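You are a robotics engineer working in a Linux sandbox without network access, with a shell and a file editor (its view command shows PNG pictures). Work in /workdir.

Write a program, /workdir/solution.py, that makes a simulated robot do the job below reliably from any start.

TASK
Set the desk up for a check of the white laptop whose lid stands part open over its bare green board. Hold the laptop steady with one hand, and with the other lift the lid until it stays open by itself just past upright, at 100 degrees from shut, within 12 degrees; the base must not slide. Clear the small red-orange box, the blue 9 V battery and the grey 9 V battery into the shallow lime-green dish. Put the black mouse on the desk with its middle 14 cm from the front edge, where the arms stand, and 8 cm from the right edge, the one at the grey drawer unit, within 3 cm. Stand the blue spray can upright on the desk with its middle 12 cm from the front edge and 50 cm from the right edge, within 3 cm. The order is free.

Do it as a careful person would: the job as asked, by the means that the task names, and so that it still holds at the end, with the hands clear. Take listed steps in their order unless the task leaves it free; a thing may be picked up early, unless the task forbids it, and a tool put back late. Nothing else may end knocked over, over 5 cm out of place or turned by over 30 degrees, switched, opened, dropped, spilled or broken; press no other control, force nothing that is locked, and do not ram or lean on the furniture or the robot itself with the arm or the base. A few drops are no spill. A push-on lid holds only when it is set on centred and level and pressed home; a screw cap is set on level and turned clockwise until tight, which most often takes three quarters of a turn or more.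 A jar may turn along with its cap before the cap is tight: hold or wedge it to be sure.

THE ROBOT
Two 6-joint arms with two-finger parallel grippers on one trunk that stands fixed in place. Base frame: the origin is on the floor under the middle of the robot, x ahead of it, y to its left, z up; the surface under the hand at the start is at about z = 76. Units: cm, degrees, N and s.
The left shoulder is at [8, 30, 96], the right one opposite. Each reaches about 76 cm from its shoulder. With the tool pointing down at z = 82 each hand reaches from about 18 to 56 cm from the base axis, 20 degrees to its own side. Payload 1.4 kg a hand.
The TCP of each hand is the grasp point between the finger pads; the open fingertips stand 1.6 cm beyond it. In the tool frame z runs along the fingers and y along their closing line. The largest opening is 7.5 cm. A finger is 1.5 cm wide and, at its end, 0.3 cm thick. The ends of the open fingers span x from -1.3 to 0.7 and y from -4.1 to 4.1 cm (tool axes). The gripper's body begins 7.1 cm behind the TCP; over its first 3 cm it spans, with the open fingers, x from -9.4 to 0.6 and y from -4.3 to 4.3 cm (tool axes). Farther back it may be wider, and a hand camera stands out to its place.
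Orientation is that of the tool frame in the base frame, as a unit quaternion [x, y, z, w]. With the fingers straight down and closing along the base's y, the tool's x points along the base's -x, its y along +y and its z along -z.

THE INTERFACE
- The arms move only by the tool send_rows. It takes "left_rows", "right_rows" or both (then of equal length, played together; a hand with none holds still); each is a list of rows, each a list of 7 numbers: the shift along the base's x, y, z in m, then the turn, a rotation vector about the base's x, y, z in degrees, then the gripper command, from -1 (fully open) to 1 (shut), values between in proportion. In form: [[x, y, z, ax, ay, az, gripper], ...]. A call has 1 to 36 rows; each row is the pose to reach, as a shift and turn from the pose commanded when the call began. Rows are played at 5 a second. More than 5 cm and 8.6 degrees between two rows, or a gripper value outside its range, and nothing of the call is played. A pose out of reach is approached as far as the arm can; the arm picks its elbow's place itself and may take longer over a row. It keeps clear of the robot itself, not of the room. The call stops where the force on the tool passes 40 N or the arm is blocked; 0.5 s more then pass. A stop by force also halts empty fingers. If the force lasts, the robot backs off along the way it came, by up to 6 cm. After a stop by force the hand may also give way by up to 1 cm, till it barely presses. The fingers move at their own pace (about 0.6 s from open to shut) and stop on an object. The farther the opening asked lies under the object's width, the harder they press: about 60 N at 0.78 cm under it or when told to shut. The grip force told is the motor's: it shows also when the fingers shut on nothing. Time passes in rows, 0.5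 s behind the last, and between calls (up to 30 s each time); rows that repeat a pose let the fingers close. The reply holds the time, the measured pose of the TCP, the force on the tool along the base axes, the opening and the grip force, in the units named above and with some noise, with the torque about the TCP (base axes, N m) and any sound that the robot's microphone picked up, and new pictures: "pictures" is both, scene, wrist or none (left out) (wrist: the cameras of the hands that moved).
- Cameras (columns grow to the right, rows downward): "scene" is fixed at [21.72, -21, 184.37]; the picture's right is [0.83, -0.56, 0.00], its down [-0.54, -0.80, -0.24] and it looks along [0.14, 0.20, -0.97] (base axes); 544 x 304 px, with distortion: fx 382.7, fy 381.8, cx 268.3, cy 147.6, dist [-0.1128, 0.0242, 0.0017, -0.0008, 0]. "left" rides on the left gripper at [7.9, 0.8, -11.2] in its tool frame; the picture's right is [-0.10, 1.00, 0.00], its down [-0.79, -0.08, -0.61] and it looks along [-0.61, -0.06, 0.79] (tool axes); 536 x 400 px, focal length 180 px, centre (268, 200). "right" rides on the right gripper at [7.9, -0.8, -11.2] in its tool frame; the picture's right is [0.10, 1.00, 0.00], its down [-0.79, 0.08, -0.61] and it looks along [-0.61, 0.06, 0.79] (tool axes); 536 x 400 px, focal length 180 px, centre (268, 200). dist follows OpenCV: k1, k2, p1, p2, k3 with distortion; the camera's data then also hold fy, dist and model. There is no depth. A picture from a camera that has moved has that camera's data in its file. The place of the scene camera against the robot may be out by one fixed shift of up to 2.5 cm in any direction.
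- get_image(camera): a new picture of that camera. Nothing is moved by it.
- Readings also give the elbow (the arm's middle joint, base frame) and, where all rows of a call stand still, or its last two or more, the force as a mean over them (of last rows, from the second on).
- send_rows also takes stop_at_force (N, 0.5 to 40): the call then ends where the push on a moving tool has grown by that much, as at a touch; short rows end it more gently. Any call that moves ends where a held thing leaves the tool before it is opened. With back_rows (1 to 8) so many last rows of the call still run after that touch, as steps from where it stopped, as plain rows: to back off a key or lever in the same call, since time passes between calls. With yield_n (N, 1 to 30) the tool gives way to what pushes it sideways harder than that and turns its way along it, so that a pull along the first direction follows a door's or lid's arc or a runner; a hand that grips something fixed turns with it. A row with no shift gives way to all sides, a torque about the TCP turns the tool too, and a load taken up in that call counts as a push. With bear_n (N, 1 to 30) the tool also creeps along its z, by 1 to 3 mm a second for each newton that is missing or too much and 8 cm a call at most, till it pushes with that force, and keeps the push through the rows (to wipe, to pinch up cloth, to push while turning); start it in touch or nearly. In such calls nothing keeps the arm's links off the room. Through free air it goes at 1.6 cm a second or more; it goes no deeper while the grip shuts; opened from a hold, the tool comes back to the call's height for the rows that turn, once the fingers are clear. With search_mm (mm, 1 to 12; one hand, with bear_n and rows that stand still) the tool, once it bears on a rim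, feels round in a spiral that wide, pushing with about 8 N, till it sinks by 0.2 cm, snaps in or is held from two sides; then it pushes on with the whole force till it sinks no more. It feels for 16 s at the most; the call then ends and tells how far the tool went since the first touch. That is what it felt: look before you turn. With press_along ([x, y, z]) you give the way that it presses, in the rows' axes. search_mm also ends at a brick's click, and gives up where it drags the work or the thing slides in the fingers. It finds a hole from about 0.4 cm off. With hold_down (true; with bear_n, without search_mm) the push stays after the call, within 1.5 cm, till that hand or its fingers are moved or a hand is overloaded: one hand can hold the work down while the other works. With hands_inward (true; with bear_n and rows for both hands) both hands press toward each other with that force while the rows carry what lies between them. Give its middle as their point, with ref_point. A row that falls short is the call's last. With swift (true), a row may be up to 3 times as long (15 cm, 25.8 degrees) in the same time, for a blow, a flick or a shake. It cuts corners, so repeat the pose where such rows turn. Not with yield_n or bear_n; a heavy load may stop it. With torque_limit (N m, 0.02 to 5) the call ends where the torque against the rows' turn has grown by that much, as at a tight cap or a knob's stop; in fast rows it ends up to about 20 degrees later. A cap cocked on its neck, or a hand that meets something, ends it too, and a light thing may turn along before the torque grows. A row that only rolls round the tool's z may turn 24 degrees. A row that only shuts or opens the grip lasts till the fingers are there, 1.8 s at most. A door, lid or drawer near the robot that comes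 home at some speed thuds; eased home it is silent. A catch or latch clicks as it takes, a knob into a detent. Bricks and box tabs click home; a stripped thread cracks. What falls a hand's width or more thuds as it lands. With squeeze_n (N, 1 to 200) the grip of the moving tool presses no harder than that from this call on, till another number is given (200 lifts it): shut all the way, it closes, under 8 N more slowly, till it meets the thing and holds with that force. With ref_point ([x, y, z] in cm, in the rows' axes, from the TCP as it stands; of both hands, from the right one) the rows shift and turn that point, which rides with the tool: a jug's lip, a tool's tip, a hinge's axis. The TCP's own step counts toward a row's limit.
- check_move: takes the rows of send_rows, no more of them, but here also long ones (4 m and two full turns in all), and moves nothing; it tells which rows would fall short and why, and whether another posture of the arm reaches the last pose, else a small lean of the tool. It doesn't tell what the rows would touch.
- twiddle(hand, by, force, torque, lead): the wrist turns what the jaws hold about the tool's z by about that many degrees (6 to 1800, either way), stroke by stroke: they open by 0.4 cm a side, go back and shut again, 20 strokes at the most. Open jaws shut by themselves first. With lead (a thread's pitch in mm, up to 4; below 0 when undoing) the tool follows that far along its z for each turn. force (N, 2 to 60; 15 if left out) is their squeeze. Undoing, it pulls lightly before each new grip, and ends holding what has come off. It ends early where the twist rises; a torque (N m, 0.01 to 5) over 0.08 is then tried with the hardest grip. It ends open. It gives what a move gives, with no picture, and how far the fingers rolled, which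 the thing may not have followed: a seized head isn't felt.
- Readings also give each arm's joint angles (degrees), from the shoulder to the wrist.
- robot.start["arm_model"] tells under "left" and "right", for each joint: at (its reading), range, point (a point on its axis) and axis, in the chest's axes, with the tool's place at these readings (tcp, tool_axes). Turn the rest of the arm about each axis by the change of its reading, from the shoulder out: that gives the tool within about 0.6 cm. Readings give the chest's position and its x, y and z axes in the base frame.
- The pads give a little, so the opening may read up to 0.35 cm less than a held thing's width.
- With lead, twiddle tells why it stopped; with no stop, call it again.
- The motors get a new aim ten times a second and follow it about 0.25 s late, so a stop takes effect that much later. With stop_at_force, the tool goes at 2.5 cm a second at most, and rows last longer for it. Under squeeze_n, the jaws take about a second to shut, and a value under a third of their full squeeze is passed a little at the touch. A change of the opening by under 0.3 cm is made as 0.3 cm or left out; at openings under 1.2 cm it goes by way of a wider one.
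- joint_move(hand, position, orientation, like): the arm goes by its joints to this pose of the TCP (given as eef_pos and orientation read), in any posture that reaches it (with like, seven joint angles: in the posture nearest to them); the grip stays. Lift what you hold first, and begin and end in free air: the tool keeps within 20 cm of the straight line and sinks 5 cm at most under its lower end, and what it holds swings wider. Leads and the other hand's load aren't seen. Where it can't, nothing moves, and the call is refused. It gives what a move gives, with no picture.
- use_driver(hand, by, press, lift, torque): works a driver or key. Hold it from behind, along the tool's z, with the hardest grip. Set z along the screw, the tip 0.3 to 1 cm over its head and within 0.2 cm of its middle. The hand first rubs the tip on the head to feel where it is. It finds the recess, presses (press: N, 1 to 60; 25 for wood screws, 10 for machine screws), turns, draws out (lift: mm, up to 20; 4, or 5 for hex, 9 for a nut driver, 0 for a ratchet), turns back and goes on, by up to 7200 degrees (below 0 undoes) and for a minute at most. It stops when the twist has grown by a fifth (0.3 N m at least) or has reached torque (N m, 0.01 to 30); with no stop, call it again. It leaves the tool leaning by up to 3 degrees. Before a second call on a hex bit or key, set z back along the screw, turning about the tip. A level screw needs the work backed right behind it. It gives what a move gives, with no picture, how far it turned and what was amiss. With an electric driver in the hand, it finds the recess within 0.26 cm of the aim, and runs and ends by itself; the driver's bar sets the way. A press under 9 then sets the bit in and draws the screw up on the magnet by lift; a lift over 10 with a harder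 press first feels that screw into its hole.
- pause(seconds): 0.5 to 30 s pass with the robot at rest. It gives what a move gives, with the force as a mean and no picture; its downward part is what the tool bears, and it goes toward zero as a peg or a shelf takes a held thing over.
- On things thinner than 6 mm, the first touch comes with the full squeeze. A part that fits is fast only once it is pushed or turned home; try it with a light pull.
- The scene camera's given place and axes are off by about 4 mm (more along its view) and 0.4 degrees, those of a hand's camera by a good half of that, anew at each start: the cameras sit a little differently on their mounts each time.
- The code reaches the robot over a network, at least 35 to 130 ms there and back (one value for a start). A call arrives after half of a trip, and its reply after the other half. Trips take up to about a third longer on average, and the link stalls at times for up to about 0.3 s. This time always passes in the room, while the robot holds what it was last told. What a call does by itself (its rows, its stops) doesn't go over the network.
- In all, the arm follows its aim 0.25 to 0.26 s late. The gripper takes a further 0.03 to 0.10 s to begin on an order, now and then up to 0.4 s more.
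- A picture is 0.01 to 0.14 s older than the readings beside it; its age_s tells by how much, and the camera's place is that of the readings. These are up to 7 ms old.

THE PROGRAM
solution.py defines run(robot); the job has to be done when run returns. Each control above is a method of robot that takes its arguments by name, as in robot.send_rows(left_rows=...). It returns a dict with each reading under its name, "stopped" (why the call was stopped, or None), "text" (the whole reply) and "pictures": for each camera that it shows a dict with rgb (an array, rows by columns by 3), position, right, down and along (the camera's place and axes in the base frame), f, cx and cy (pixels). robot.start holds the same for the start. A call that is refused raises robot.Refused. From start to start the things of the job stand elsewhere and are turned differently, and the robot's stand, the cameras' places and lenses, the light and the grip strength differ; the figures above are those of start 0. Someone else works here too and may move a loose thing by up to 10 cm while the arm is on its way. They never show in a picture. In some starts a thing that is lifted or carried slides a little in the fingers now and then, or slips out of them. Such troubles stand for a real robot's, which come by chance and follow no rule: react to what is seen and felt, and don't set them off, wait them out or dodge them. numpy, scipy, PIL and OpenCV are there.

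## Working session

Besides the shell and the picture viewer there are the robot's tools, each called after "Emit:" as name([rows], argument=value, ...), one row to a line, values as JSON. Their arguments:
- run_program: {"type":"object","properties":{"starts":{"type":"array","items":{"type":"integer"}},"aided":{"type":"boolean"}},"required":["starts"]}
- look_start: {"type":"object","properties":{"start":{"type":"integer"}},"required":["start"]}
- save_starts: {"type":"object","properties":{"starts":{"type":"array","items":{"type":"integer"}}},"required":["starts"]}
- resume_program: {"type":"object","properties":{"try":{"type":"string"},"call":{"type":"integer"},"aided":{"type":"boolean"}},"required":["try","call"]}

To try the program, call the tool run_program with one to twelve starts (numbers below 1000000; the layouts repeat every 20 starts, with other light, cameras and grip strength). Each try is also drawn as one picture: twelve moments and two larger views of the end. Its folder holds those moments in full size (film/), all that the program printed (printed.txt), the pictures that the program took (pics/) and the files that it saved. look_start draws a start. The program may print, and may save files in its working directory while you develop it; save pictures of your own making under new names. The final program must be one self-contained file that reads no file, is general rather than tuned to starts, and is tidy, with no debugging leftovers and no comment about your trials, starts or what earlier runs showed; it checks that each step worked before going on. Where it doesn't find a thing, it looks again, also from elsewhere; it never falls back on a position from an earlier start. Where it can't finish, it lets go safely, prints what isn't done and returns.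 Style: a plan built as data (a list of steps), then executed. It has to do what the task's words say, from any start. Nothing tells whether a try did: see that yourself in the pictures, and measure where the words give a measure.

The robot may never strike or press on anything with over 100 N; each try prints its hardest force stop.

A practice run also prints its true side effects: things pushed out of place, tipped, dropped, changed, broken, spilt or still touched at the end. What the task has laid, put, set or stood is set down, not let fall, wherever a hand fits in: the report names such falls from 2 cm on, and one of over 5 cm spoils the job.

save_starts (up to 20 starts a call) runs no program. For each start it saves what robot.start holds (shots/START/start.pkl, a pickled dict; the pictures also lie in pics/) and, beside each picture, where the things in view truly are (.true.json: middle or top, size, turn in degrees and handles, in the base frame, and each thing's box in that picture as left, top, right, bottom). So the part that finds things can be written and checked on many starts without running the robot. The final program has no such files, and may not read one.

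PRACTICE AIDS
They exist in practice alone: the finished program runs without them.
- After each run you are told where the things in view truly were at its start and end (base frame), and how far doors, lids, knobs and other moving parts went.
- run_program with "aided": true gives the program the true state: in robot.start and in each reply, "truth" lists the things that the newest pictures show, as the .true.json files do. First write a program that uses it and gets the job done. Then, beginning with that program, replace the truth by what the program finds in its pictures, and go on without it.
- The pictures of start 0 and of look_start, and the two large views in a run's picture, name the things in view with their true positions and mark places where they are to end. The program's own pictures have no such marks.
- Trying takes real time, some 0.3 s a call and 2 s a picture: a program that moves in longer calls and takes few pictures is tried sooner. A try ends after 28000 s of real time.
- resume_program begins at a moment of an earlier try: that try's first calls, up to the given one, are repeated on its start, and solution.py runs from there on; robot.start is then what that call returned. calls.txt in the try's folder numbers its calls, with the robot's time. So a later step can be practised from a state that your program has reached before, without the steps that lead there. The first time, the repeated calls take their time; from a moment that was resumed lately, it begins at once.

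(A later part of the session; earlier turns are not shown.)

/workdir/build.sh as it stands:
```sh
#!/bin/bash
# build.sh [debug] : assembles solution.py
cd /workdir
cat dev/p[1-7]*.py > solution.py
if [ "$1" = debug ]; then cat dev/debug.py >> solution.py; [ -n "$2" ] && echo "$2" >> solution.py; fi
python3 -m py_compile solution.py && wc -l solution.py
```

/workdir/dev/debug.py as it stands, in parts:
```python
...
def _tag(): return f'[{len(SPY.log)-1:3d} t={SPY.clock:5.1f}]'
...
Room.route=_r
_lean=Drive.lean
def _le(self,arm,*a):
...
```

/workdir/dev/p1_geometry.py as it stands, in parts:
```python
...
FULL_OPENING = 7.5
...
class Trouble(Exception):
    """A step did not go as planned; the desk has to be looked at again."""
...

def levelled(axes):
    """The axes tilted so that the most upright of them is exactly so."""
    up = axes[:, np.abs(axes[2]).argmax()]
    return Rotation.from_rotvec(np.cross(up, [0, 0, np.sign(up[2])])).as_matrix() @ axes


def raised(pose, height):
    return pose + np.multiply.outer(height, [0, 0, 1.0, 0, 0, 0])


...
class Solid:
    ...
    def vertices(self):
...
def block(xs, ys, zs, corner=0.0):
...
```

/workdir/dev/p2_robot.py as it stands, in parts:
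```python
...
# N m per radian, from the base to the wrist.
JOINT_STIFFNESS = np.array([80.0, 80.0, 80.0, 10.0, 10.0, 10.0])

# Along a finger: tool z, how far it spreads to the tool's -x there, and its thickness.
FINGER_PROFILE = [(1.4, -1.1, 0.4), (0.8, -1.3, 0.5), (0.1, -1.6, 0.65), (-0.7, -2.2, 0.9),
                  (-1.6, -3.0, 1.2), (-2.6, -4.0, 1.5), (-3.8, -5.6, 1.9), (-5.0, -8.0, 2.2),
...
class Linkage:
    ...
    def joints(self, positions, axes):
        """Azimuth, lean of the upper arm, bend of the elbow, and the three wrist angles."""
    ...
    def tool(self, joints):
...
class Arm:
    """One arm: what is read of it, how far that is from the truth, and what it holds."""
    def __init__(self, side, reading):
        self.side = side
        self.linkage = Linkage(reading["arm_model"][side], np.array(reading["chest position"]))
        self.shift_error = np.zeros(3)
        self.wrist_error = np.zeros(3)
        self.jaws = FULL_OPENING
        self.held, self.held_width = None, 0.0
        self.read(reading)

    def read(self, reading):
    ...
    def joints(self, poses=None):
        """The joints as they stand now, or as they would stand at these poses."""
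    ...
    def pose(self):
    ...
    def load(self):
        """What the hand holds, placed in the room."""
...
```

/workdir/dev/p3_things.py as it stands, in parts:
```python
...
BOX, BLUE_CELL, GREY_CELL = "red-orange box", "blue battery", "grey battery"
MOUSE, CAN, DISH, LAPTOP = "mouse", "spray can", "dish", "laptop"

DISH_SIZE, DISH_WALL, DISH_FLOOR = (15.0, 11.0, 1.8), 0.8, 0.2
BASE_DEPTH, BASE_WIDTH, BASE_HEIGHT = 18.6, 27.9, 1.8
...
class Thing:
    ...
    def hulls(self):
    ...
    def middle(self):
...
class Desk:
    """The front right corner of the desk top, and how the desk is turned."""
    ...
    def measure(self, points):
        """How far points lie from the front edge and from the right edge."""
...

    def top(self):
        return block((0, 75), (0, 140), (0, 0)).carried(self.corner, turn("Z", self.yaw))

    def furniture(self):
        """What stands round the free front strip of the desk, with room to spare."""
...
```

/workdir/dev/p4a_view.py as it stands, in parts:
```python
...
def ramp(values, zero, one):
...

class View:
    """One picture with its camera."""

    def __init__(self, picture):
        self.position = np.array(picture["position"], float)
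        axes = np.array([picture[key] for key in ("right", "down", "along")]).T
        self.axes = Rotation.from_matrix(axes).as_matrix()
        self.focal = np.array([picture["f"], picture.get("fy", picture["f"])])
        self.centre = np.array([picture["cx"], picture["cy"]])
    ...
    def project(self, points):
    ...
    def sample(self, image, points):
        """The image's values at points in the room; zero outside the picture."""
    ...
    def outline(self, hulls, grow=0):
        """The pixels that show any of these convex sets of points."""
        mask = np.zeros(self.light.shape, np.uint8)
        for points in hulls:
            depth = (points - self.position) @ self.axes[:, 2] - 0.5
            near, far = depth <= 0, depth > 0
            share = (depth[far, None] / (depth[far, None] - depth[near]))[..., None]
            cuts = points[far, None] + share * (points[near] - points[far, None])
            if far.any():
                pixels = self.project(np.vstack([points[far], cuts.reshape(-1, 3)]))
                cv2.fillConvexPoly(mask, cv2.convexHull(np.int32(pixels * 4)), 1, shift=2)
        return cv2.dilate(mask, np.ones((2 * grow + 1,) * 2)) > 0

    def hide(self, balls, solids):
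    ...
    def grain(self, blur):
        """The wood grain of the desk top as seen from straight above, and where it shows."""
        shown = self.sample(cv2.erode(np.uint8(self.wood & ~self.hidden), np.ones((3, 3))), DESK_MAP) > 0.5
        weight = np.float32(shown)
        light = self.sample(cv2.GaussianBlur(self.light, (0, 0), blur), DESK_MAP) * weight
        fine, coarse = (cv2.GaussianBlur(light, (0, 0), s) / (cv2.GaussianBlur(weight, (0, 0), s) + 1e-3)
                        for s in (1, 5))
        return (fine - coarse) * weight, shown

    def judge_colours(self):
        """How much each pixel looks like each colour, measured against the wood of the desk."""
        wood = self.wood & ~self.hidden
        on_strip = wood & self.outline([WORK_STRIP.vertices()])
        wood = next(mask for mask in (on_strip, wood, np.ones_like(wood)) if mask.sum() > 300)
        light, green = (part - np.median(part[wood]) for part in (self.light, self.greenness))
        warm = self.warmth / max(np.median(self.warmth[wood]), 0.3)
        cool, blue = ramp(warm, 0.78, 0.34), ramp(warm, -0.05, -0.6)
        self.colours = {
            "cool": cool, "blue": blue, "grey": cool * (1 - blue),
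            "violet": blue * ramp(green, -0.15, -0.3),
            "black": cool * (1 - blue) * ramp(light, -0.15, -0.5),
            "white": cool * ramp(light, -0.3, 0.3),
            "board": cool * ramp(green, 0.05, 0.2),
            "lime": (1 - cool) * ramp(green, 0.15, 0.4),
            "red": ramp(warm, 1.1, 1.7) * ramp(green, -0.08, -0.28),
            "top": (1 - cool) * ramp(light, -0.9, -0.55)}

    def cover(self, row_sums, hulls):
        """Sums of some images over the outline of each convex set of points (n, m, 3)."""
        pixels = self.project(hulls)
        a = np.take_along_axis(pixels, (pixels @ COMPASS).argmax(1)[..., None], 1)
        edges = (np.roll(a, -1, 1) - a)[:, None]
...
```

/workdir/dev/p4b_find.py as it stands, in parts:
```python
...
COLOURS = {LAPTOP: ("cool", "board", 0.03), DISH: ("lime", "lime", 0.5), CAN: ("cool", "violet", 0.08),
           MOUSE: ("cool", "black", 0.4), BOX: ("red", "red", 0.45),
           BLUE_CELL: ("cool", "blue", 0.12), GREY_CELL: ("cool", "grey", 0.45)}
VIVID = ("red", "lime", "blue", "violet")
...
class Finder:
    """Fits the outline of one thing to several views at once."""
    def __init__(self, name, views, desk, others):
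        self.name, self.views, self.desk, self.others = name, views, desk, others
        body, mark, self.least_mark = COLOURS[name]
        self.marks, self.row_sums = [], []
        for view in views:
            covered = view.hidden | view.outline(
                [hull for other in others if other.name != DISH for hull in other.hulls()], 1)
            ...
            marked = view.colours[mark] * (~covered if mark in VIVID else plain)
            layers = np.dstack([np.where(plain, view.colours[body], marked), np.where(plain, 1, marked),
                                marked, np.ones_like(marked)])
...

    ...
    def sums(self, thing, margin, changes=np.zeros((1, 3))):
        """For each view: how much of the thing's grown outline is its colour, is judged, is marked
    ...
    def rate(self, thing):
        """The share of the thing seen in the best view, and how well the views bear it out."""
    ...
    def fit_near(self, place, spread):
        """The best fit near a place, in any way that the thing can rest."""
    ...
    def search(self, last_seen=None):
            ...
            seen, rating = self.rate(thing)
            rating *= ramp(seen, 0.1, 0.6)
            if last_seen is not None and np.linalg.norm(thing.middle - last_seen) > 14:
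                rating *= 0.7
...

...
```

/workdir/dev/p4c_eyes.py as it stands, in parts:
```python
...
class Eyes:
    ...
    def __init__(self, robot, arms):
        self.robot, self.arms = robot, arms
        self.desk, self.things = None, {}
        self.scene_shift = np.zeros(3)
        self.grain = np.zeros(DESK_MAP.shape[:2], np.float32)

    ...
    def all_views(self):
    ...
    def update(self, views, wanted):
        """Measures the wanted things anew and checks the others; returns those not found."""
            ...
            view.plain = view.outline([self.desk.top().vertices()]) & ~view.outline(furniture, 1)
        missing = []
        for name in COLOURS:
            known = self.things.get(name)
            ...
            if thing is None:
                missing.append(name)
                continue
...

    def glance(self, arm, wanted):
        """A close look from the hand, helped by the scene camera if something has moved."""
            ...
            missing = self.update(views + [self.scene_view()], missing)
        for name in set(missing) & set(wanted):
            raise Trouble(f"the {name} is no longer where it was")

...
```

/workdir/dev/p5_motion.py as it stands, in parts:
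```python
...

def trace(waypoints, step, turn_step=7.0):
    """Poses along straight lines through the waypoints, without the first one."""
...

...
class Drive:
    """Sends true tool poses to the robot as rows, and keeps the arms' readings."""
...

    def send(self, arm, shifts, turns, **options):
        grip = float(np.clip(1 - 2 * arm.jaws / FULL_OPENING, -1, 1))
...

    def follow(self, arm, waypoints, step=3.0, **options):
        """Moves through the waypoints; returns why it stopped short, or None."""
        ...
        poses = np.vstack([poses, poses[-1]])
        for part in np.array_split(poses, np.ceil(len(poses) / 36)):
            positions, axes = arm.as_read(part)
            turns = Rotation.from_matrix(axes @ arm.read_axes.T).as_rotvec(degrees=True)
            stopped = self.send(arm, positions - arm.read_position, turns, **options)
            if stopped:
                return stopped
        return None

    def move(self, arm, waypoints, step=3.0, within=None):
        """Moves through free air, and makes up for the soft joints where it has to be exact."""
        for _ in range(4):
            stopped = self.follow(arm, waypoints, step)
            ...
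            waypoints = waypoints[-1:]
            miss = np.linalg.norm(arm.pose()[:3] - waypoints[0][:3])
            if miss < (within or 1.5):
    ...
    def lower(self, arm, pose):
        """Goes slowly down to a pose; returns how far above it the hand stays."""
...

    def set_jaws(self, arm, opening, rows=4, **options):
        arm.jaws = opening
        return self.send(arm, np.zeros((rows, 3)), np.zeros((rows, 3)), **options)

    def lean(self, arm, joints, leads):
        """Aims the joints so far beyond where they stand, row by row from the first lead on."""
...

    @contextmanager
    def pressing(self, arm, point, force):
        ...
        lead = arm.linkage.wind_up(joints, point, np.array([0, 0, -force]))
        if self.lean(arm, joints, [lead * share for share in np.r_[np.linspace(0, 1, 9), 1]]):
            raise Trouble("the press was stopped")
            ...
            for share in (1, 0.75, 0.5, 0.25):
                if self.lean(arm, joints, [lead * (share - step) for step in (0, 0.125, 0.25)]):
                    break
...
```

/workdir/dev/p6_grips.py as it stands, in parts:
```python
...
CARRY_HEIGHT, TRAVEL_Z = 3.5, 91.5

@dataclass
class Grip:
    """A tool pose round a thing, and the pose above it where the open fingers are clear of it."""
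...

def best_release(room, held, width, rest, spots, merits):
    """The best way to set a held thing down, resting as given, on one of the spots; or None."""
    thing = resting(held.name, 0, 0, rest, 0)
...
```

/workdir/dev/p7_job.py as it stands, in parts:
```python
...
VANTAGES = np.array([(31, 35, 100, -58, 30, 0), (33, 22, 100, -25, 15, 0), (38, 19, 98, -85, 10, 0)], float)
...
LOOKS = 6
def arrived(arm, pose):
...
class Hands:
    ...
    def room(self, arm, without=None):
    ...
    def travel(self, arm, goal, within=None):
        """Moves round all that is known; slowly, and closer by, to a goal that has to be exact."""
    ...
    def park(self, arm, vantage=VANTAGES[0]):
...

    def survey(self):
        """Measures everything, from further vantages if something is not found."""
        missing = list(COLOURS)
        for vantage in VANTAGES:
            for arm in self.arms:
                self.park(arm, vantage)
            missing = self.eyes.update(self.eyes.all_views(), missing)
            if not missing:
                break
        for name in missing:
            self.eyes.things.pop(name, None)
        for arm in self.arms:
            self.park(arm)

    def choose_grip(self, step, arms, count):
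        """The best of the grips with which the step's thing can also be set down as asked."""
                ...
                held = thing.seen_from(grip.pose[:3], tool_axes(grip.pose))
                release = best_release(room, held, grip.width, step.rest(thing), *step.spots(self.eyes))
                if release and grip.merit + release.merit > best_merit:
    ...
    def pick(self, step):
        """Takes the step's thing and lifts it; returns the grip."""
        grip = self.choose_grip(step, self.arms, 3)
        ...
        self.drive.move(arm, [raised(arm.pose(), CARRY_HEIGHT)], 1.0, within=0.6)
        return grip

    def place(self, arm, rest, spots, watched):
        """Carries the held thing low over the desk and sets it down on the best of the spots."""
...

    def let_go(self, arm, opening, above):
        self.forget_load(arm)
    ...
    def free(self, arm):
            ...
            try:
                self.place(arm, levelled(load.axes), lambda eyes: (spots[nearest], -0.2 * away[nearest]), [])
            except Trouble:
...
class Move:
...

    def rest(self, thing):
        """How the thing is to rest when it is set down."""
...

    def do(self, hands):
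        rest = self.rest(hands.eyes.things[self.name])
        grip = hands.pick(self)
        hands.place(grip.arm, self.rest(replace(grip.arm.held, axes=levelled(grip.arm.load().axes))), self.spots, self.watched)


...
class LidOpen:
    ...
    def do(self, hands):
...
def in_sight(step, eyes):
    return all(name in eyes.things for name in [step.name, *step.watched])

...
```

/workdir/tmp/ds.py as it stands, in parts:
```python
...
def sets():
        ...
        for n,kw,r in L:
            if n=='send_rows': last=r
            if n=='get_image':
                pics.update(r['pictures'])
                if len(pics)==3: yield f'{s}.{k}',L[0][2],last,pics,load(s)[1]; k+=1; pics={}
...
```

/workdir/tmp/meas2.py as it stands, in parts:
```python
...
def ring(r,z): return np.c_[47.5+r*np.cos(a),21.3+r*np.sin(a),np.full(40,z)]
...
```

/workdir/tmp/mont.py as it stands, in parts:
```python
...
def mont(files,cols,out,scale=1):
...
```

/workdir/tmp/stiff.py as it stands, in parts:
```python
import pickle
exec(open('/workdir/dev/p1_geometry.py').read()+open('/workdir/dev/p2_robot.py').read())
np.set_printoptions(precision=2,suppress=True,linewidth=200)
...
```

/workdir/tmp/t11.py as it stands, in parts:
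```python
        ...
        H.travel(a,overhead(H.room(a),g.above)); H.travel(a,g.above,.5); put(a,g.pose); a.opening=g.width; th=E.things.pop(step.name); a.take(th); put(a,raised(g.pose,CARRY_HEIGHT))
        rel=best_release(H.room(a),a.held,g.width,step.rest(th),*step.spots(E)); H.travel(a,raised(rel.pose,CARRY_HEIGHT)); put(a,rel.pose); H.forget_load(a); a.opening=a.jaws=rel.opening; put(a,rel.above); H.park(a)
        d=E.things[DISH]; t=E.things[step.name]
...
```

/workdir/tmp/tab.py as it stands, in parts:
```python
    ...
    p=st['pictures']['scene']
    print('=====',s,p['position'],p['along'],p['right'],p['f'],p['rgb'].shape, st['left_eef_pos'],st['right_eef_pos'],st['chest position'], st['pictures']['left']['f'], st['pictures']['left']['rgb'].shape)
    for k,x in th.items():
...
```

View /workdir/runs/008_start0/film.png

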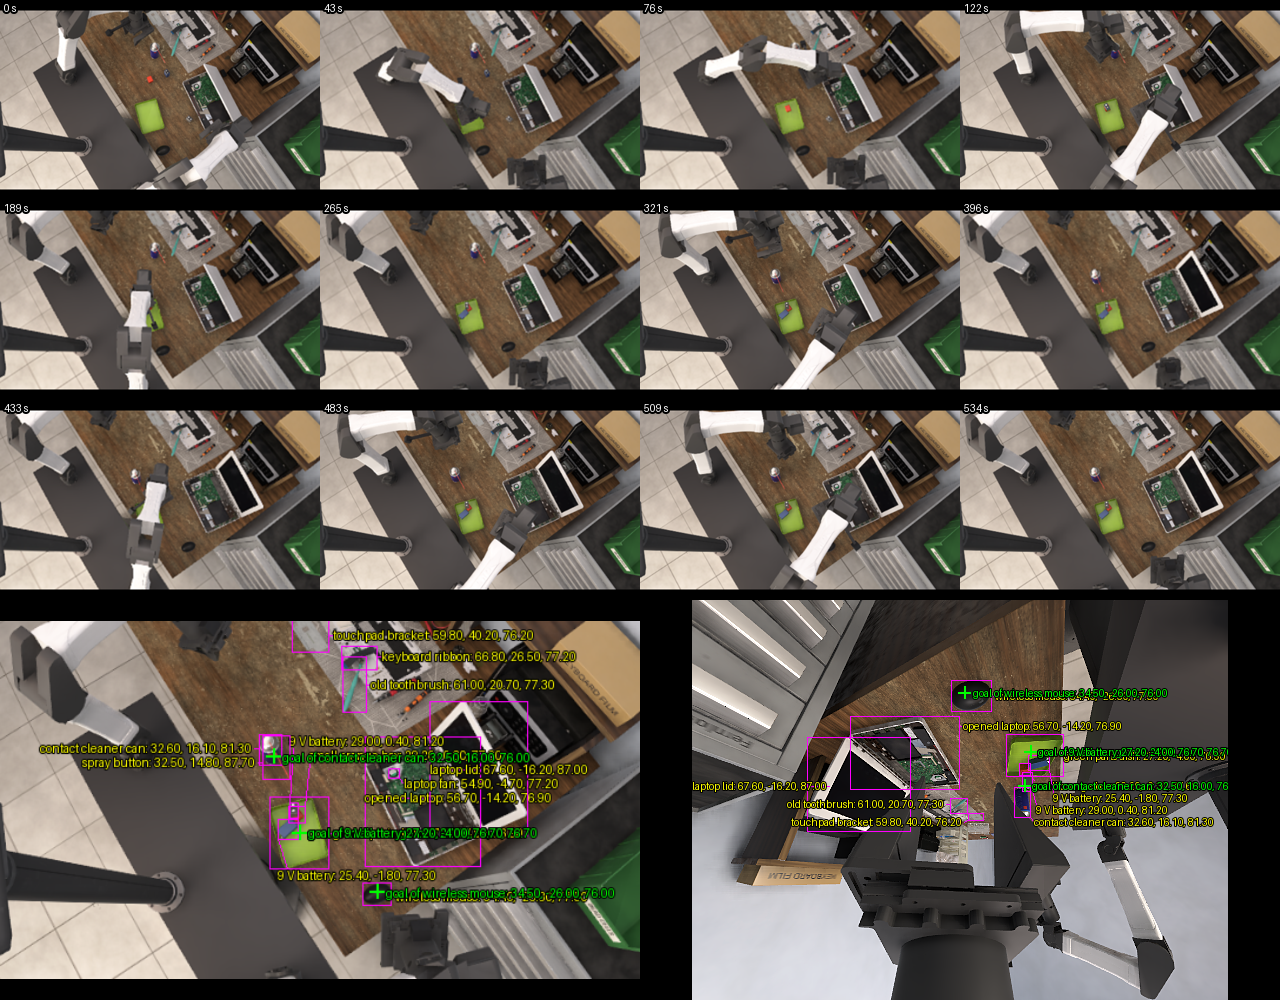

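```bash
cd /workdir/tmp && cat > rp.py <<'E'
from ds import *
from mont import mont
from zoom import zoom
def replay(run):
    f=glob.glob(f'/workdir/runs/{run}*/log.pkl')[0]; return pickle.load(open(f,'rb'))
def snap(L,S,call,k=0):
    s=[x for x in S if x['call']==call][k]
    pics=[(i,c,p) for i,(n,kw,r) in enumerate(L[:call+1]) if n=='get_image' for c,p in r['pictures'].items()][-len(s['views']):]
    V=[]
    for (i,c,p),(pos,ax,hid) in zip(pics,s['views']):
        v=View(p); v.position,v.axes=pos,ax; v.hidden=np.unpackbits(hid)[:v.light.size].reshape(v.light.shape)>0; v.rgb=p['rgb']; v.cam=c; v.call=i; v.truth=L[i][2].get('truth'); v.judge_colours(); V.append(v)
    desk=Desk(*s['desk'])
    for v in V: v.plain=v.outline([desk.top().vertices()])&~v.outline([z.vertices() for z in desk.furniture()],1)
    T={n:Thing(n,*x) for n,x in s['things'].items()}
    return V,desk,T,s['wanted']
def crop(v,point,things=(),img=None,size=14,out=300):
    u=v.project(np.array(point,float)); r=int(size*v.focal[0]/np.linalg.norm(point-v.position)/2)+4; s=out/2/r
    M=np.array([[s,0,out/2-s*u[0]],[0,s,out/2-s*u[1]]])
    im=v.rgb[...,::-1] if img is None else np.uint8(np.dstack([img]*3)*255)
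    im=cv2.warpAffine(np.ascontiguousarray(im),M,(out,out),flags=cv2.INTER_CUBIC if img is None else cv2.INTER_NEAREST)
    for t in things:
        for h in t.hulls(): cv2.polylines(im,[cv2.convexHull(np.int32((v.project(h)@M[:,:2].T+M[:,2])*4))],True,(255,255,0),1,shift=2)
    return im
def rates(f,t):
    whole,wider=(f.sums(t,m)[...,0] for m in(0.,1.)); body,judged,marked,_=whole.sum(0)+1e-3; ring=(wider-whole).sum(0)+1e-3
    return f'mid {t.middle} yaw {t.yaw:.0f} up {t.upright} rate {np.array(f.rate(t))} body {body/judged:.2f} apart {(ring[1]-ring[0])/(ring[1]+.3*(ring[3]-ring[1])):.2f} mark {marked/judged:.2f}'
E
cat > t12.py <<'E'
from rp import *
L,S=replay('008_start0'); V,desk,T,w=snap(L,S,33)
f=Finder(BOX,V,desk,[t for t in T.values() if t.name!=BOX]); t=T[BOX]; print(rates(f,t)); print(rates(f,f.fit_near(t.middle,1.2)))
mont([crop(v,t.middle,[t]) for v in V]+[crop(v,t.middle,[t],v.colours['red']) for v in V],3,'a.png')
for v in V:
    print(v.cam,v.sample(v.warmth,t.middle[None]+[0,0,.7]),v.sample(v.greenness,t.middle[None]+[0,0,.7]),np.median(v.warmth[v.wood]))
for i in range(88,96):
    n,kw,r=L[i]
    if n=='send_rows': print(i,len(kw['right_rows']),np.array(kw['right_rows'][-1][:3])*100,r['right_eef_pos'],r['right_wrist_force'],r['right_joint angles'])
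E
python3 t12.py
```

```text
mid [28.92 -0.31 77.4 ] yaw -14 up True rate [0.99 0.  ] body 0.29 apart 1.00 mark 0.29
mid [29.12 -0.11 77.4 ] yaw 0 up True rate [0.99 0.01] body 0.32 apart 1.00 mark 0.32
scene [1.14] [-0.35] 0.59940815
left [1.4] [-0.35] 0.54340506
right [1.47] [-0.32] 0.5695853
89 6 [ 0.45 -0.56 -8.37] [42.18, -16.16, 83.33] [-0.3, 0.5, 1.8] [22.9, 33.5, 0.0, 94.0, 52.6, 79.9, -77.9]
91 2 [-0.41 -0.29 -0.17] [41.64, -16.59, 82.67] [2.9, 0.8, 0.4] [22.6, 33.5, 0.0, 95.7, 51.7, 79.9, -78.1]
92 2 [0.13 0.14 0.49] [41.49, -16.7, 82.76] [-3.4, -0.6, -0.5] [22.5, 33.0, 0.0, 96.3, 51.5, 79.8, -78.1]
93 2 [0.28 0.25 0.4 ] [41.67, -16.58, 83.04] [-0.9, 0.0, -1.4] [22.6, 32.9, 0.0, 95.7, 51.9, 79.8, -78.1]
94 8 [ 0.1   0.13 -4.55] [42.4, -16.21, 79.69] [0.6, 0.3, 2.9] [22.5, 36.4, 0.0, 98.4, 43.9, 79.5, -78.0]
95 10 [-0.   0.  11.6] [42.02, -16.36, 90.06] [0.5, 0.3, -1.2] [22.6, 28.8, 0.0, 85.4, 66.1, 79.5, -77.9]
```

View /workdir/tmp/a.png

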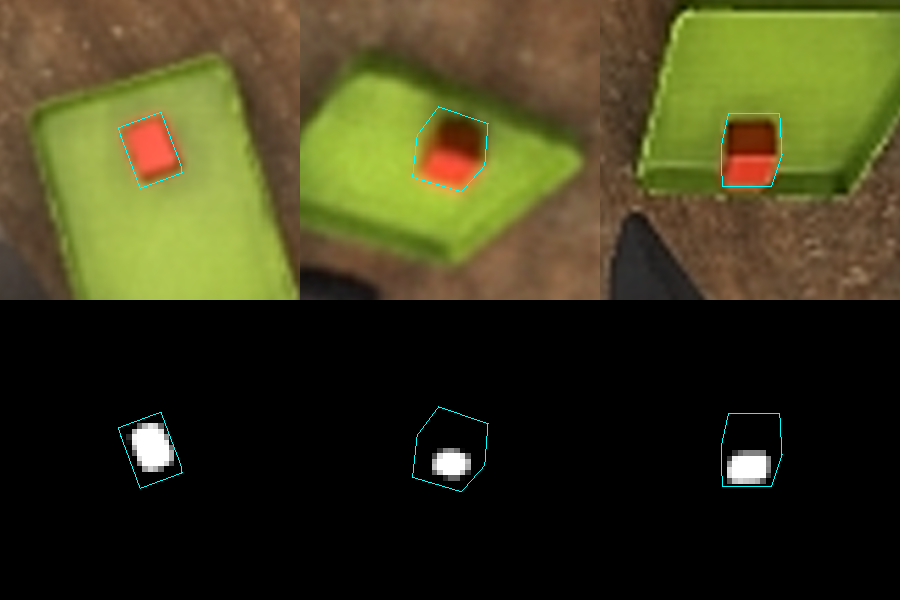

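```bash
cd /workdir/tmp && cat > fric.py <<'E'
from rp import *
for run in sys.argv[1:]:
  L,S=replay(run); st=L[0][2]
  for side in('left','right'):
    a=Arm(side,st); P,A=a.read_position.copy(),a.read_axes.copy(); q0=a.joints()[0]; rows=[]; qc0=q0
    for n,kw,r in L[1:]:
        if n!='send_rows' or side+'_rows' not in kw: continue
        R=np.array(kw[side+'_rows']); Ps=P+R[:,:3]*100; As=Rot.from_rotvec(R[:,3:6],degrees=True).as_matrix()@A
        qc=a.linkage.joints(Ps,As); a.read(r); q=a.joints()[0]; P,A=Ps[-1],As[-1]
        if r['stopped']: P,A=a.read_position.copy(),a.read_axes.copy()
        path=np.vstack([qc0,qc]); d=path[-1]-path[max(0,len(path)-6)]
        rows.append(np.r_[qc[-1]-q,d,q-q0,q,np.abs(a.force).max()]); q0=q; qc0=qc[-1]
    X=np.array(rows); print(run,side,len(X))
    for j in range(6):
        up=(X[:,6+j]>2)&(X[:,-1]<7); dn=(X[:,6+j]<-2)&(X[:,-1]<7)
        print('  j',j,f'up {np.median(X[up,j]):.2f}±{X[up,j].std():.2f} ({up.sum()})  down {np.median(X[dn,j]):.2f}±{X[dn,j].std():.2f} ({dn.sum()})  band {np.median(X[up,j])-np.median(X[dn,j]):.2f}')
E
python3 fric.py 008_start0
cat > t13.py <<'E'
from rp import *
L,S=replay('008_start0'); ims=[]
for call in(74,146):
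    V,desk,T,w=snap(L,S,call); p=T[DISH].position+[0,1,2]
    ims+=[crop(v,p,out=260,size=16) for v in V]+[crop(v,p,img=np.clip(v.greenness/.7,0,1),out=260,size=16) for v in V]
    for v in V:
        m=v.outline(T[DISH].hulls()); print(v.cam,np.percentile(v.greenness[m],[5,25,50,75]),np.percentile(v.warmth[m],[5,25,50,75]))
mont(ims,6,'a.png')
E
python3 t13.py
```

```text
008_start0 left 106
  j 0 up 0.27±0.18 (17)  down -0.34±0.16 (22)  band 0.60
  j 1 up 0.40±0.26 (36)  down -0.62±0.29 (22)  band 1.02
  j 2 up 0.39±0.40 (19)  down -0.48±0.31 (37)  band 0.87
  j 3 up 0.25±0.25 (41)  down -0.77±0.60 (14)  band 1.01
  j 4 up 0.36±0.12 (16)  down -0.42±0.12 (16)  band 0.78
  j 5 up 0.41±0.19 (19)  down -0.31±0.23 (30)  band 0.71
008_start0 right 103
  j 0 up 0.05±0.16 (21)  down -0.18±0.19 (19)  band 0.23
  j 1 up 0.51±0.21 (44)  down -0.48±0.29 (24)  band 0.99
  j 2 up 0.22±0.27 (21)  down -0.51±0.27 (45)  band 0.73
  j 3 up 0.32±0.41 (48)  down -0.46±0.40 (12)  band 0.78
  j 4 up 0.52±0.12 (21)  down -0.34±0.14 (18)  band 0.86
  j 5 up 0.35±0.23 (36)  down -0.17±0.19 (21)  band 0.52
scene [0.2  0.42 0.47 0.5 ] [0.47 0.67 0.71 0.75]
left [0.01 0.33 0.56 0.61] [-0.01  0.71  0.86  0.92]
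right [0.1  0.54 0.64 0.67] [0.53 0.86 0.95 1.01]
scene [-0.07  0.36  0.45  0.49] [-0.12  0.59  0.69  0.75]
left [-0.03  0.19  0.47  0.61] [-0.41  0.4   0.77  0.91]
right [-0.03  0.33  0.6   0.67] [-0.4   0.69  0.91  1.  ]
```

View /workdir/tmp/a.png

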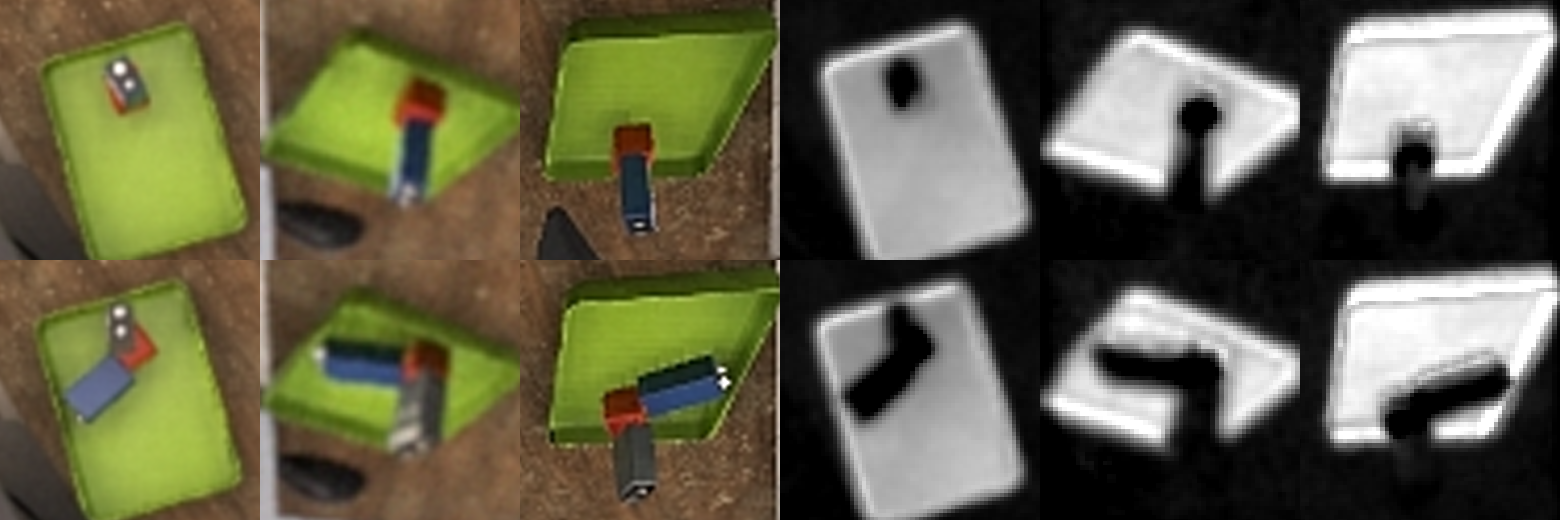

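```bash
cd /workdir/tmp && cat > fric2.py <<'E'
from rp import *
D=[]
for run in sys.argv[1:]:
  x=replay(run); L=x[0] if isinstance(x,tuple) else x; st=L[0][2]
  for side in('left','right'):
    a=Arm(side,st); P,A=a.read_position.copy(),a.read_axes.copy(); q0=a.joints()[0]; rows=[]; qc0=q0
    for n,kw,r in L[1:]:
        if n!='send_rows' or side+'_rows' not in kw: continue
        R=np.array(kw[side+'_rows']); Ps=P+R[:,:3]*100; As=Rot.from_rotvec(R[:,3:6],degrees=True).as_matrix()@A
        qc=a.linkage.joints(Ps,As); a.read(r); q=a.joints()[0]; P,A=Ps[-1],As[-1]
        rows.append((qc0,qc,q0,q,np.abs(a.force).max(),a)); q0=q; qc0=qc[-1]
    D.append(rows)
for s,gain in product((0,.6,.8,1,1.2),(2,5)):
    b=s*np.array([.25,.5,.42,.45,.42,.35]); E=[]
    for rows in D:
        state=np.zeros(6)
        for qc0,qc,q0,q,f,a in rows:
            c=state.copy()
            for d in np.diff(np.vstack([qc0,qc]),axis=0): c=np.clip(c+gain*d,-b,b)
            dl=(qc[-1]-qc0)-(q-q0)
            if f<6 and np.abs(qc[-1]-qc0).max()>3:
                e=dl-(c-state); p=a.linkage.tool(np.array([q,q-e]))[0]; E.append(p[1]-p[0])
            state=np.clip(state+dl,-b,b)
    E=np.array(E); print(s,gain,len(E),'xy',np.percentile(np.hypot(E[:,0],E[:,1]),[50,90,100]),'z',np.percentile(np.abs(E[:,2]),[50,90,100]))
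E
python3 fric2.py 008_start0; python3 fric2.py 006_start{1,2,3,4,5,6}
```

```text
0 2 137 xy [0.26 0.52 1.28] z [0.14 0.83 2.07]
0 5 137 xy [0.26 0.52 1.28] z [0.14 0.83 2.07]
0.6 2 137 xy [0.19 0.43 1.29] z [0.13 0.54 2.17]
0.6 5 137 xy [0.19 0.43 1.29] z [0.12 0.54 2.17]
0.8 2 137 xy [0.18 0.38 1.18] z [0.12 0.44 2.2 ]
0.8 5 137 xy [0.18 0.38 1.19] z [0.11 0.44 2.2 ]
1 2 137 xy [0.17 0.36 1.16] z [0.11 0.34 2.23]
1 5 137 xy [0.17 0.36 1.16] z [0.11 0.34 2.23]
1.2 2 137 xy [0.17 0.39 1.23] z [0.11 0.27 2.26]
1.2 5 137 xy [0.17 0.39 1.23] z [0.11 0.27 2.26]
0 2 47 xy [0.22 0.52 0.63] z [0.11 0.26 0.43]
0 5 47 xy [0.22 0.52 0.63] z [0.11 0.26 0.43]
0.6 2 47 xy [0.13 0.36 0.49] z [0.1  0.19 0.28]
0.6 5 47 xy [0.13 0.36 0.49] z [0.1  0.19 0.28]
0.8 2 47 xy [0.11 0.31 0.44] z [0.09 0.18 0.28]
0.8 5 47 xy [0.11 0.31 0.44] z [0.09 0.18 0.28]
1 2 47 xy [0.12 0.28 0.39] z [0.08 0.18 0.28]
1 5 47 xy [0.1  0.28 0.39] z [0.08 0.18 0.28]
1.2 2 47 xy [0.14 0.29 0.34] z [0.07 0.17 0.28]
1.2 5 47 xy [0.11 0.29 0.34] z [0.08 0.17 0.28]
```

```bash
cd /workdir && cat > tmp/ed.py <<'E'
import os; os.chdir('/workdir')
def sub(f,a,b,n=1):
    s=open(f).read(); assert s.count(a)>=1,(f,a); open(f,'w').write(s.replace(a,b,n))
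def between(f,a,b,new):
    s=open(f).read(); i=s.index(a); j=s.index(b,i) if b else len(s); open(f,'w').write(s[:i]+new+s[j:])
P1,P2,P3,P4A,P4B,P4C,P5,P6,P7=('dev/p1_geometry.py','dev/p2_robot.py','dev/p3_things.py','dev/p4a_view.py','dev/p4b_find.py','dev/p4c_eyes.py','dev/p5_motion.py','dev/p6_grips.py','dev/p7_job.py')
E
cd tmp && python3 - <<'E'
from ed import *
between(P1,'def levelled','def raised','''def levelled(axes):
    """The axes tilted so that the most upright of them is exactly so."""
    up = axes[:, np.abs(axes[2]).argmax()]
    tilt = np.cross(up, [0, 0, np.sign(up[2])]) / np.sinc(np.arccos(min(abs(up[2]), 1)) / np.pi)
    return Rotation.from_rotvec(tilt).as_matrix() @ axes


''')
sub(P2,'''JOINT_STIFFNESS = np.array([80.0, 80.0, 80.0, 10.0, 10.0, 10.0])
''','''JOINT_STIFFNESS = np.array([80.0, 80.0, 80.0, 10.0, 10.0, 10.0])
# The degrees by which friction keeps each moving joint behind its aim.
JOINT_DRAG = np.array([0.25, 0.5, 0.42, 0.45, 0.42, 0.35])
''')
sub(P2,'        self.jaws = FULL_OPENING\n','        self.drag = np.zeros(6)\n        self.jaws = FULL_OPENING\n')
sub(P3,'(15.0, 11.0, 1.8), 0.8, 0.2','(15.0, 11.0, 1.8), 0.8, 0.4')
sub(P3,'''    def top(self):
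        return block((0, 75), (0, 140), (0, 0))''','''    def top(self):
        return block((0.5, 75), (0.5, 140), (0, 0))''')
sub(P4A,'''            "top": (1 - cool) * ramp(light, -0.9, -0.55)}
''','''            "top": (1 - cool) * ramp(light, -0.9, -0.55)}
        # In the dish all is tinged with green, but only the dish itself is bright lime.
        lime = self.colours["lime"] >= 0.9 * self.colours["lime"].max()
        self.colours["not dish"] = 1 - (ramp(green / max(np.median(green[lime]), 0.3), 0.45, 0.8)
                                        * ramp(light - np.median(light[lime]), -0.95, -0.6))
''')
sub(P4B,'BOX: ("red", "red", 0.45)','BOX: ("red", "red", 0.18)')
sub(P4B,'GREY_CELL: ("cool", "grey", 0.45)','GREY_CELL: ("cool", "grey", 0.3)')
sub(P4B,'''            layers = np.dstack([np.where(plain, view.colours[body], marked),''','''            over_dish = ~grown(~view.outline([dish.hulls()[0] for dish in others if dish.name == DISH]), 3)
            coloured = np.maximum(view.colours[body], view.colours["not dish"] * over_dish)
            layers = np.dstack([np.where(plain, coloured, marked),''')
sub(P4A,'        return cv2.dilate(mask, np.ones((2 * grow + 1,) * 2)) > 0\n','        return grown(mask, grow)\n')
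sub(P4A,'class View:','''def grown(mask, pixels):
    return cv2.dilate(np.uint8(mask), np.ones((2 * pixels + 1,) * 2)) > 0


class View:''')
sub(P4A,'cv2.erode(np.uint8(self.wood & ~self.hidden), np.ones((3, 3)))','~grown(self.hidden | ~self.wood, 1)')
sub(P4B,'''            rating *= ramp(seen, 0.1, 0.6)
''','''            rating *= ramp(seen, 0.1, 0.6) * (self.desk.measure(thing.middle).min() > 0)
''')
sub(P4C,'        self.desk, self.things = None, {}\n','        self.desk, self.things, self.missing = None, {}, set(COLOURS)\n')
sub(P4C,'        missing = []\n','        missing = set()\n')
sub(P4C,'missing.append(name)','missing.add(name)')
sub(P4C,'set(missing) & set(wanted)','missing & set(wanted)')
sub(P5,'def trace(waypoints, step, turn_step=7.0):','def trace(waypoints, step, turn_step=5.5):')
between(P5,'    def send(self','        try:\n            reply','''    def send(self, arm, aims, **options):
        """Takes the joints' aims on from the first row, which is where they are now."""
        positions, axes = arm.linkage.tool(aims)
        turns = Rotation.from_matrix(axes[1:] @ axes[0].T).as_rotvec(degrees=True)
        grip = np.full(len(turns), np.clip(1 - 2 * arm.jaws / FULL_OPENING, -1, 1))
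        rows = np.c_[(positions[1:] - positions[0]) / 100, turns, grip].tolist()
''')
between(P5,'        for part in np.array_split','    def move(','''        for part in np.array_split(poses, np.ceil(len(poses) / 36)):
            joints, drags = np.vstack([arm.joints(), arm.joints(part)]), [arm.drag]
            for change in np.diff(joints, axis=0):
                drags.append(np.clip(drags[-1] + 3 * change, -JOINT_DRAG, JOINT_DRAG))
            stopped = self.send(arm, joints + drags)
            arm.drag = np.clip(joints[-1] + drags[-1] - arm.joints()[0], -JOINT_DRAG, JOINT_DRAG)
            if stopped:
                return stopped
        return None

''')
sub(P5,'def follow(self, arm, waypoints, step=3.0, **options):','def follow(self, arm, waypoints, step):')
sub(P5,'np.linalg.norm(arm.pose()[:3] - waypoints[0][:3])','np.linalg.norm((arm.pose() - waypoints[0])[:3] * [1, 1, 0.6])')
between(P5,'    def set_jaws(','    @contextmanager','''    def set_jaws(self, arm, opening, rows=4, **options):
        arm.jaws = opening
        self.send(arm, arm.joints().repeat(rows + 1, axis=0), **options)

''')
sub(P5,'self.lean(arm, joints, [lead * share for share in np.r_[np.linspace(0, 1, 9), 1]])','self.send(arm, joints + np.outer(np.r_[np.linspace(0, 1, 9), 1], lead))')
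sub(P5,'self.lean(arm, joints, [lead * (share - step) for step in (0, 0.125, 0.25)])','self.send(arm, joints + np.outer(share - np.linspace(0, 0.25, 3), lead))')
between('dev/debug.py','_lean=Drive.lean','_allv=','''_send=Drive.send
def _se(self,arm,*a,**k):
    r=_send(self,arm,*a,**k)
    if __import__('sys')._getframe(1).f_code.co_name=='pressing': print(_tag(),'  lean',arm.pose().round(1),arm.force)
    return r
Drive.send=_se
''')
sub(P6,'def best_release(room, held, width, rest, spots, merits):\n    """The best way to set a held thing down, resting as given, on one of the spots; or None."""','''def set_down_axes(thing):
    """The can is stood up; anything else is set down as it stood."""
    return np.eye(3) if thing.name == CAN else levelled(thing.axes)


def best_release(room, held, width, rest, spots, merits):
    """The best way to set a held thing down, resting as given, on one of the spots; or None."""''')
between(P7,'    def survey(','    def choose_grip','''    def survey(self):
        """Measures everything, from further vantages if something is not found."""
        self.eyes.missing = set(COLOURS)
        for vantage in VANTAGES:
            for arm in self.arms:
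                self.park(arm, vantage)
            self.eyes.missing &= self.eyes.update(self.eyes.all_views(), self.eyes.missing)
            if not self.eyes.missing:
                break
        for arm in self.arms:
            self.park(arm)

''')
sub(P7,'step.rest(thing), *step.spots','set_down_axes(thing), *step.spots')
sub(P7,'''        """Takes the step's thing and lifts it; returns the grip."""''','''        """Takes the step's thing and lifts it; returns the arm that holds it."""''')
sub(P7,'        return grip\n\n    def place','        return arm\n\n    def place')
between(P7,'    def place(','    def let_go','''    def place(self, arm, find_spots, watched):
        """Carries the held thing low over the desk and sets it down on the best of the spots."""
        rest, early_touch = set_down_axes(arm.load()), None
        for look in range(LOOKS):
            if look:
                self.eyes.glance(arm, watched)
            spots, merits = find_spots(self.eyes)
            if early_touch is not None:
                merits = merits - 3 * ramp(np.hypot(*(spots - early_touch).T[:2]), 4, 0)
            release = best_release(self.room(arm), arm.held, arm.held_width, rest, spots, merits)
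            if release is None:
                raise Trouble(f"there is no room to set the {arm.held.name} down")
            over = raised(release.pose, CARRY_HEIGHT)
            ready = look and arrived(arm, over)
            self.travel(arm, over, within=0.3 if ready else 0.6)
            if ready:
                if self.drive.lower(arm, raised(release.pose, -0.2)) < 1.0 or early_touch is not None:
                    return self.let_go(arm, release.opening, release.above)
                # Either something lies under it, or it has slid down in the fingers.
                early_touch = arm.load().middle
                self.drive.move(arm, [over], 1.0)
        raise Trouble(f"the place for the {arm.held.name} does not stay in sight")

''')
sub(P7,'self.place(arm, levelled(load.axes), lambda','self.place(arm, lambda')
between(P7,'    def rest(self','@dataclass\nclass IntoDish','''    def do(self, hands):
        hands.place(hands.pick(self), self.spots, self.watched)


''')
sub(P7,'    return all(name in eyes.things for name in [step.name, *step.watched])','    return eyes.missing.isdisjoint([step.name, *step.watched])')
sub('tmp/t11.py','step.rest(th)','set_down_axes(th)')
E
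cat > t12.py <<'E'
from rp import *
L,S=replay('008_start0'); V,desk,T,w=snap(L,S,33)
f=Finder(BOX,V,desk,[t for t in T.values() if t.name!=BOX]); t=T[BOX]; print(rates(f,t)); t=f.fit_near(t.middle,1.2); print(rates(f,t))
ims=[crop(v,t.middle,[t],v.colours['not dish']) for v in V]
V,desk,T,w=snap(L,S,146)
f=Finder(BLUE_CELL,V,desk,[T[DISH],t]); t=f.fit_near(np.array([25.7,-1.3,77]),1.2); print(rates(f,t))
ims+=[crop(v,t.middle,[t],v.colours['not dish']) for v in V]
mont(ims,3,'a.png')
E
python3 t12.py; cd ..; sed -n '/lid/,$p' runs/008_start0/printed.txt | grep -A16 "Step: hold" | cut -c1-200
```

```text
mid [28.92 -0.31 77.4 ] yaw -14 up True rate [0.99 0.83] body 0.81 apart 0.92 mark 0.29
mid [29.02 -0.41 77.6 ] yaw -89 up True rate [0.99 0.85] body 0.83 apart 0.94 mark 0.28
mid [25.65 -1.35 77.3 ] yaw -71 up False rate [0.79 0.99] body 0.91 apart 0.84 mark 0.54
Step: hold the laptop and lift its lid to 100 degrees
[229 t=339.5]   jaws left 0 -> 0.0
[230 t=344.9]   jaws right 0 -> 0.0
[232 t=350.8] look 1   0.0s
[236 t=355.0] look 1   0.0s
[240 t=360.2]   lower left [ 49.5  -7.3  78.5  52.3  -0.  -28. ] from [0.03 0.01] miss [ 0.08 -0.09  0.25  0.09  0.05 -0.55] calls 2 F [-3.   2.6  2.6]
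[241 t=362.7]   lean [ 49.3  -7.2  78.4  52.2   0.1 -27.2] [-3.5  3.9 13.6]
[247 t=379.1]   lean [ 49.4  -7.3  78.5  52.2  -0.1 -27.7] [-2.8  2.8 10.4]
[248 t=380.2]   lean [ 49.5  -7.3  78.6  52.2  -0.2 -27.7] [-3.3  2.8  7.7]
[249 t=381.2]   lean [ 49.6  -7.3  78.7  52.1  -0.2 -27.9] [-3.9  4.1  4.9]
[250 t=382.2]   lean [ 49.6  -7.5  78.8  52.1  -0.3 -28.3] [0.  0.7 2.2]
[251 t=383.9]   route right [ 60. -25.  94.  17.  81.  -3.] [ 51. -28.  98.  25.  72.  -2.] [ 41. -32.  99.  46.  60.  -2.] [ 31. -35. 100.  58.  30.  -0.] 0.1s
[257 t=396.3] look 3  | lapt 57.0,-13.8 -10 lid 100 (e 0.3,0.4 0) | dish 27.5,-3.7 72 (e 0.3,0.3 0) | blue 25.7,-1.3 -81 LY (e 0.3,0.5 1) | mous 34.7,-26.1 -99 (e 0.3,0.2 5) | spra 32.5,15.6 -99 (e 0.
[262 t=403.0] look 3  MISSING ['red-orange box'] 0.5s
[267 t=410.0] look 3  MISSING ['red-orange box'] 0.4s
Step: put the grey battery into the dish
[269 t=415.6]   grip right [19.2 -3.6 79.9 22.5  0.   0. ] open 6.0 merit 2.2 1.5s
```

View /workdir/tmp/a.png

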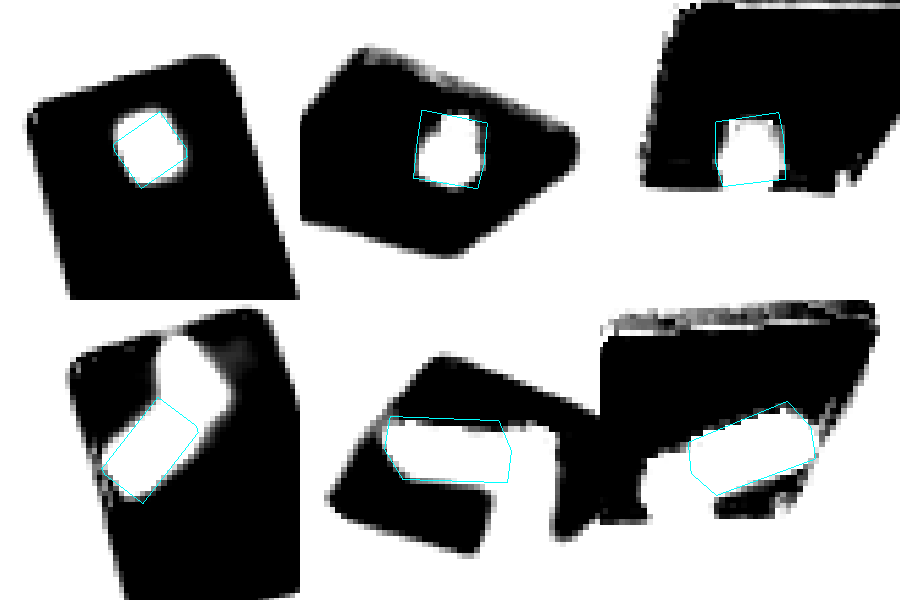

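```bash
cd /workdir && cat >> dev/debug.py <<'E'
_run2=run
def run(robot):
    import builtins,sys,io
    out=sys.stdout; buf=io.StringIO(); sys.stdout=buf
    try: _run2(robot)
    finally:
        sys.stdout=out; t=buf.getvalue(); open('debug.txt','w').write(t)
        print('\n'.join(l[:150] for l in t.split('\n') if l.startswith(('Trouble','NOT','END','Trace','  File')) or 'Error' in l))
E
./build.sh debug
```

```text
1652 solution.py
```

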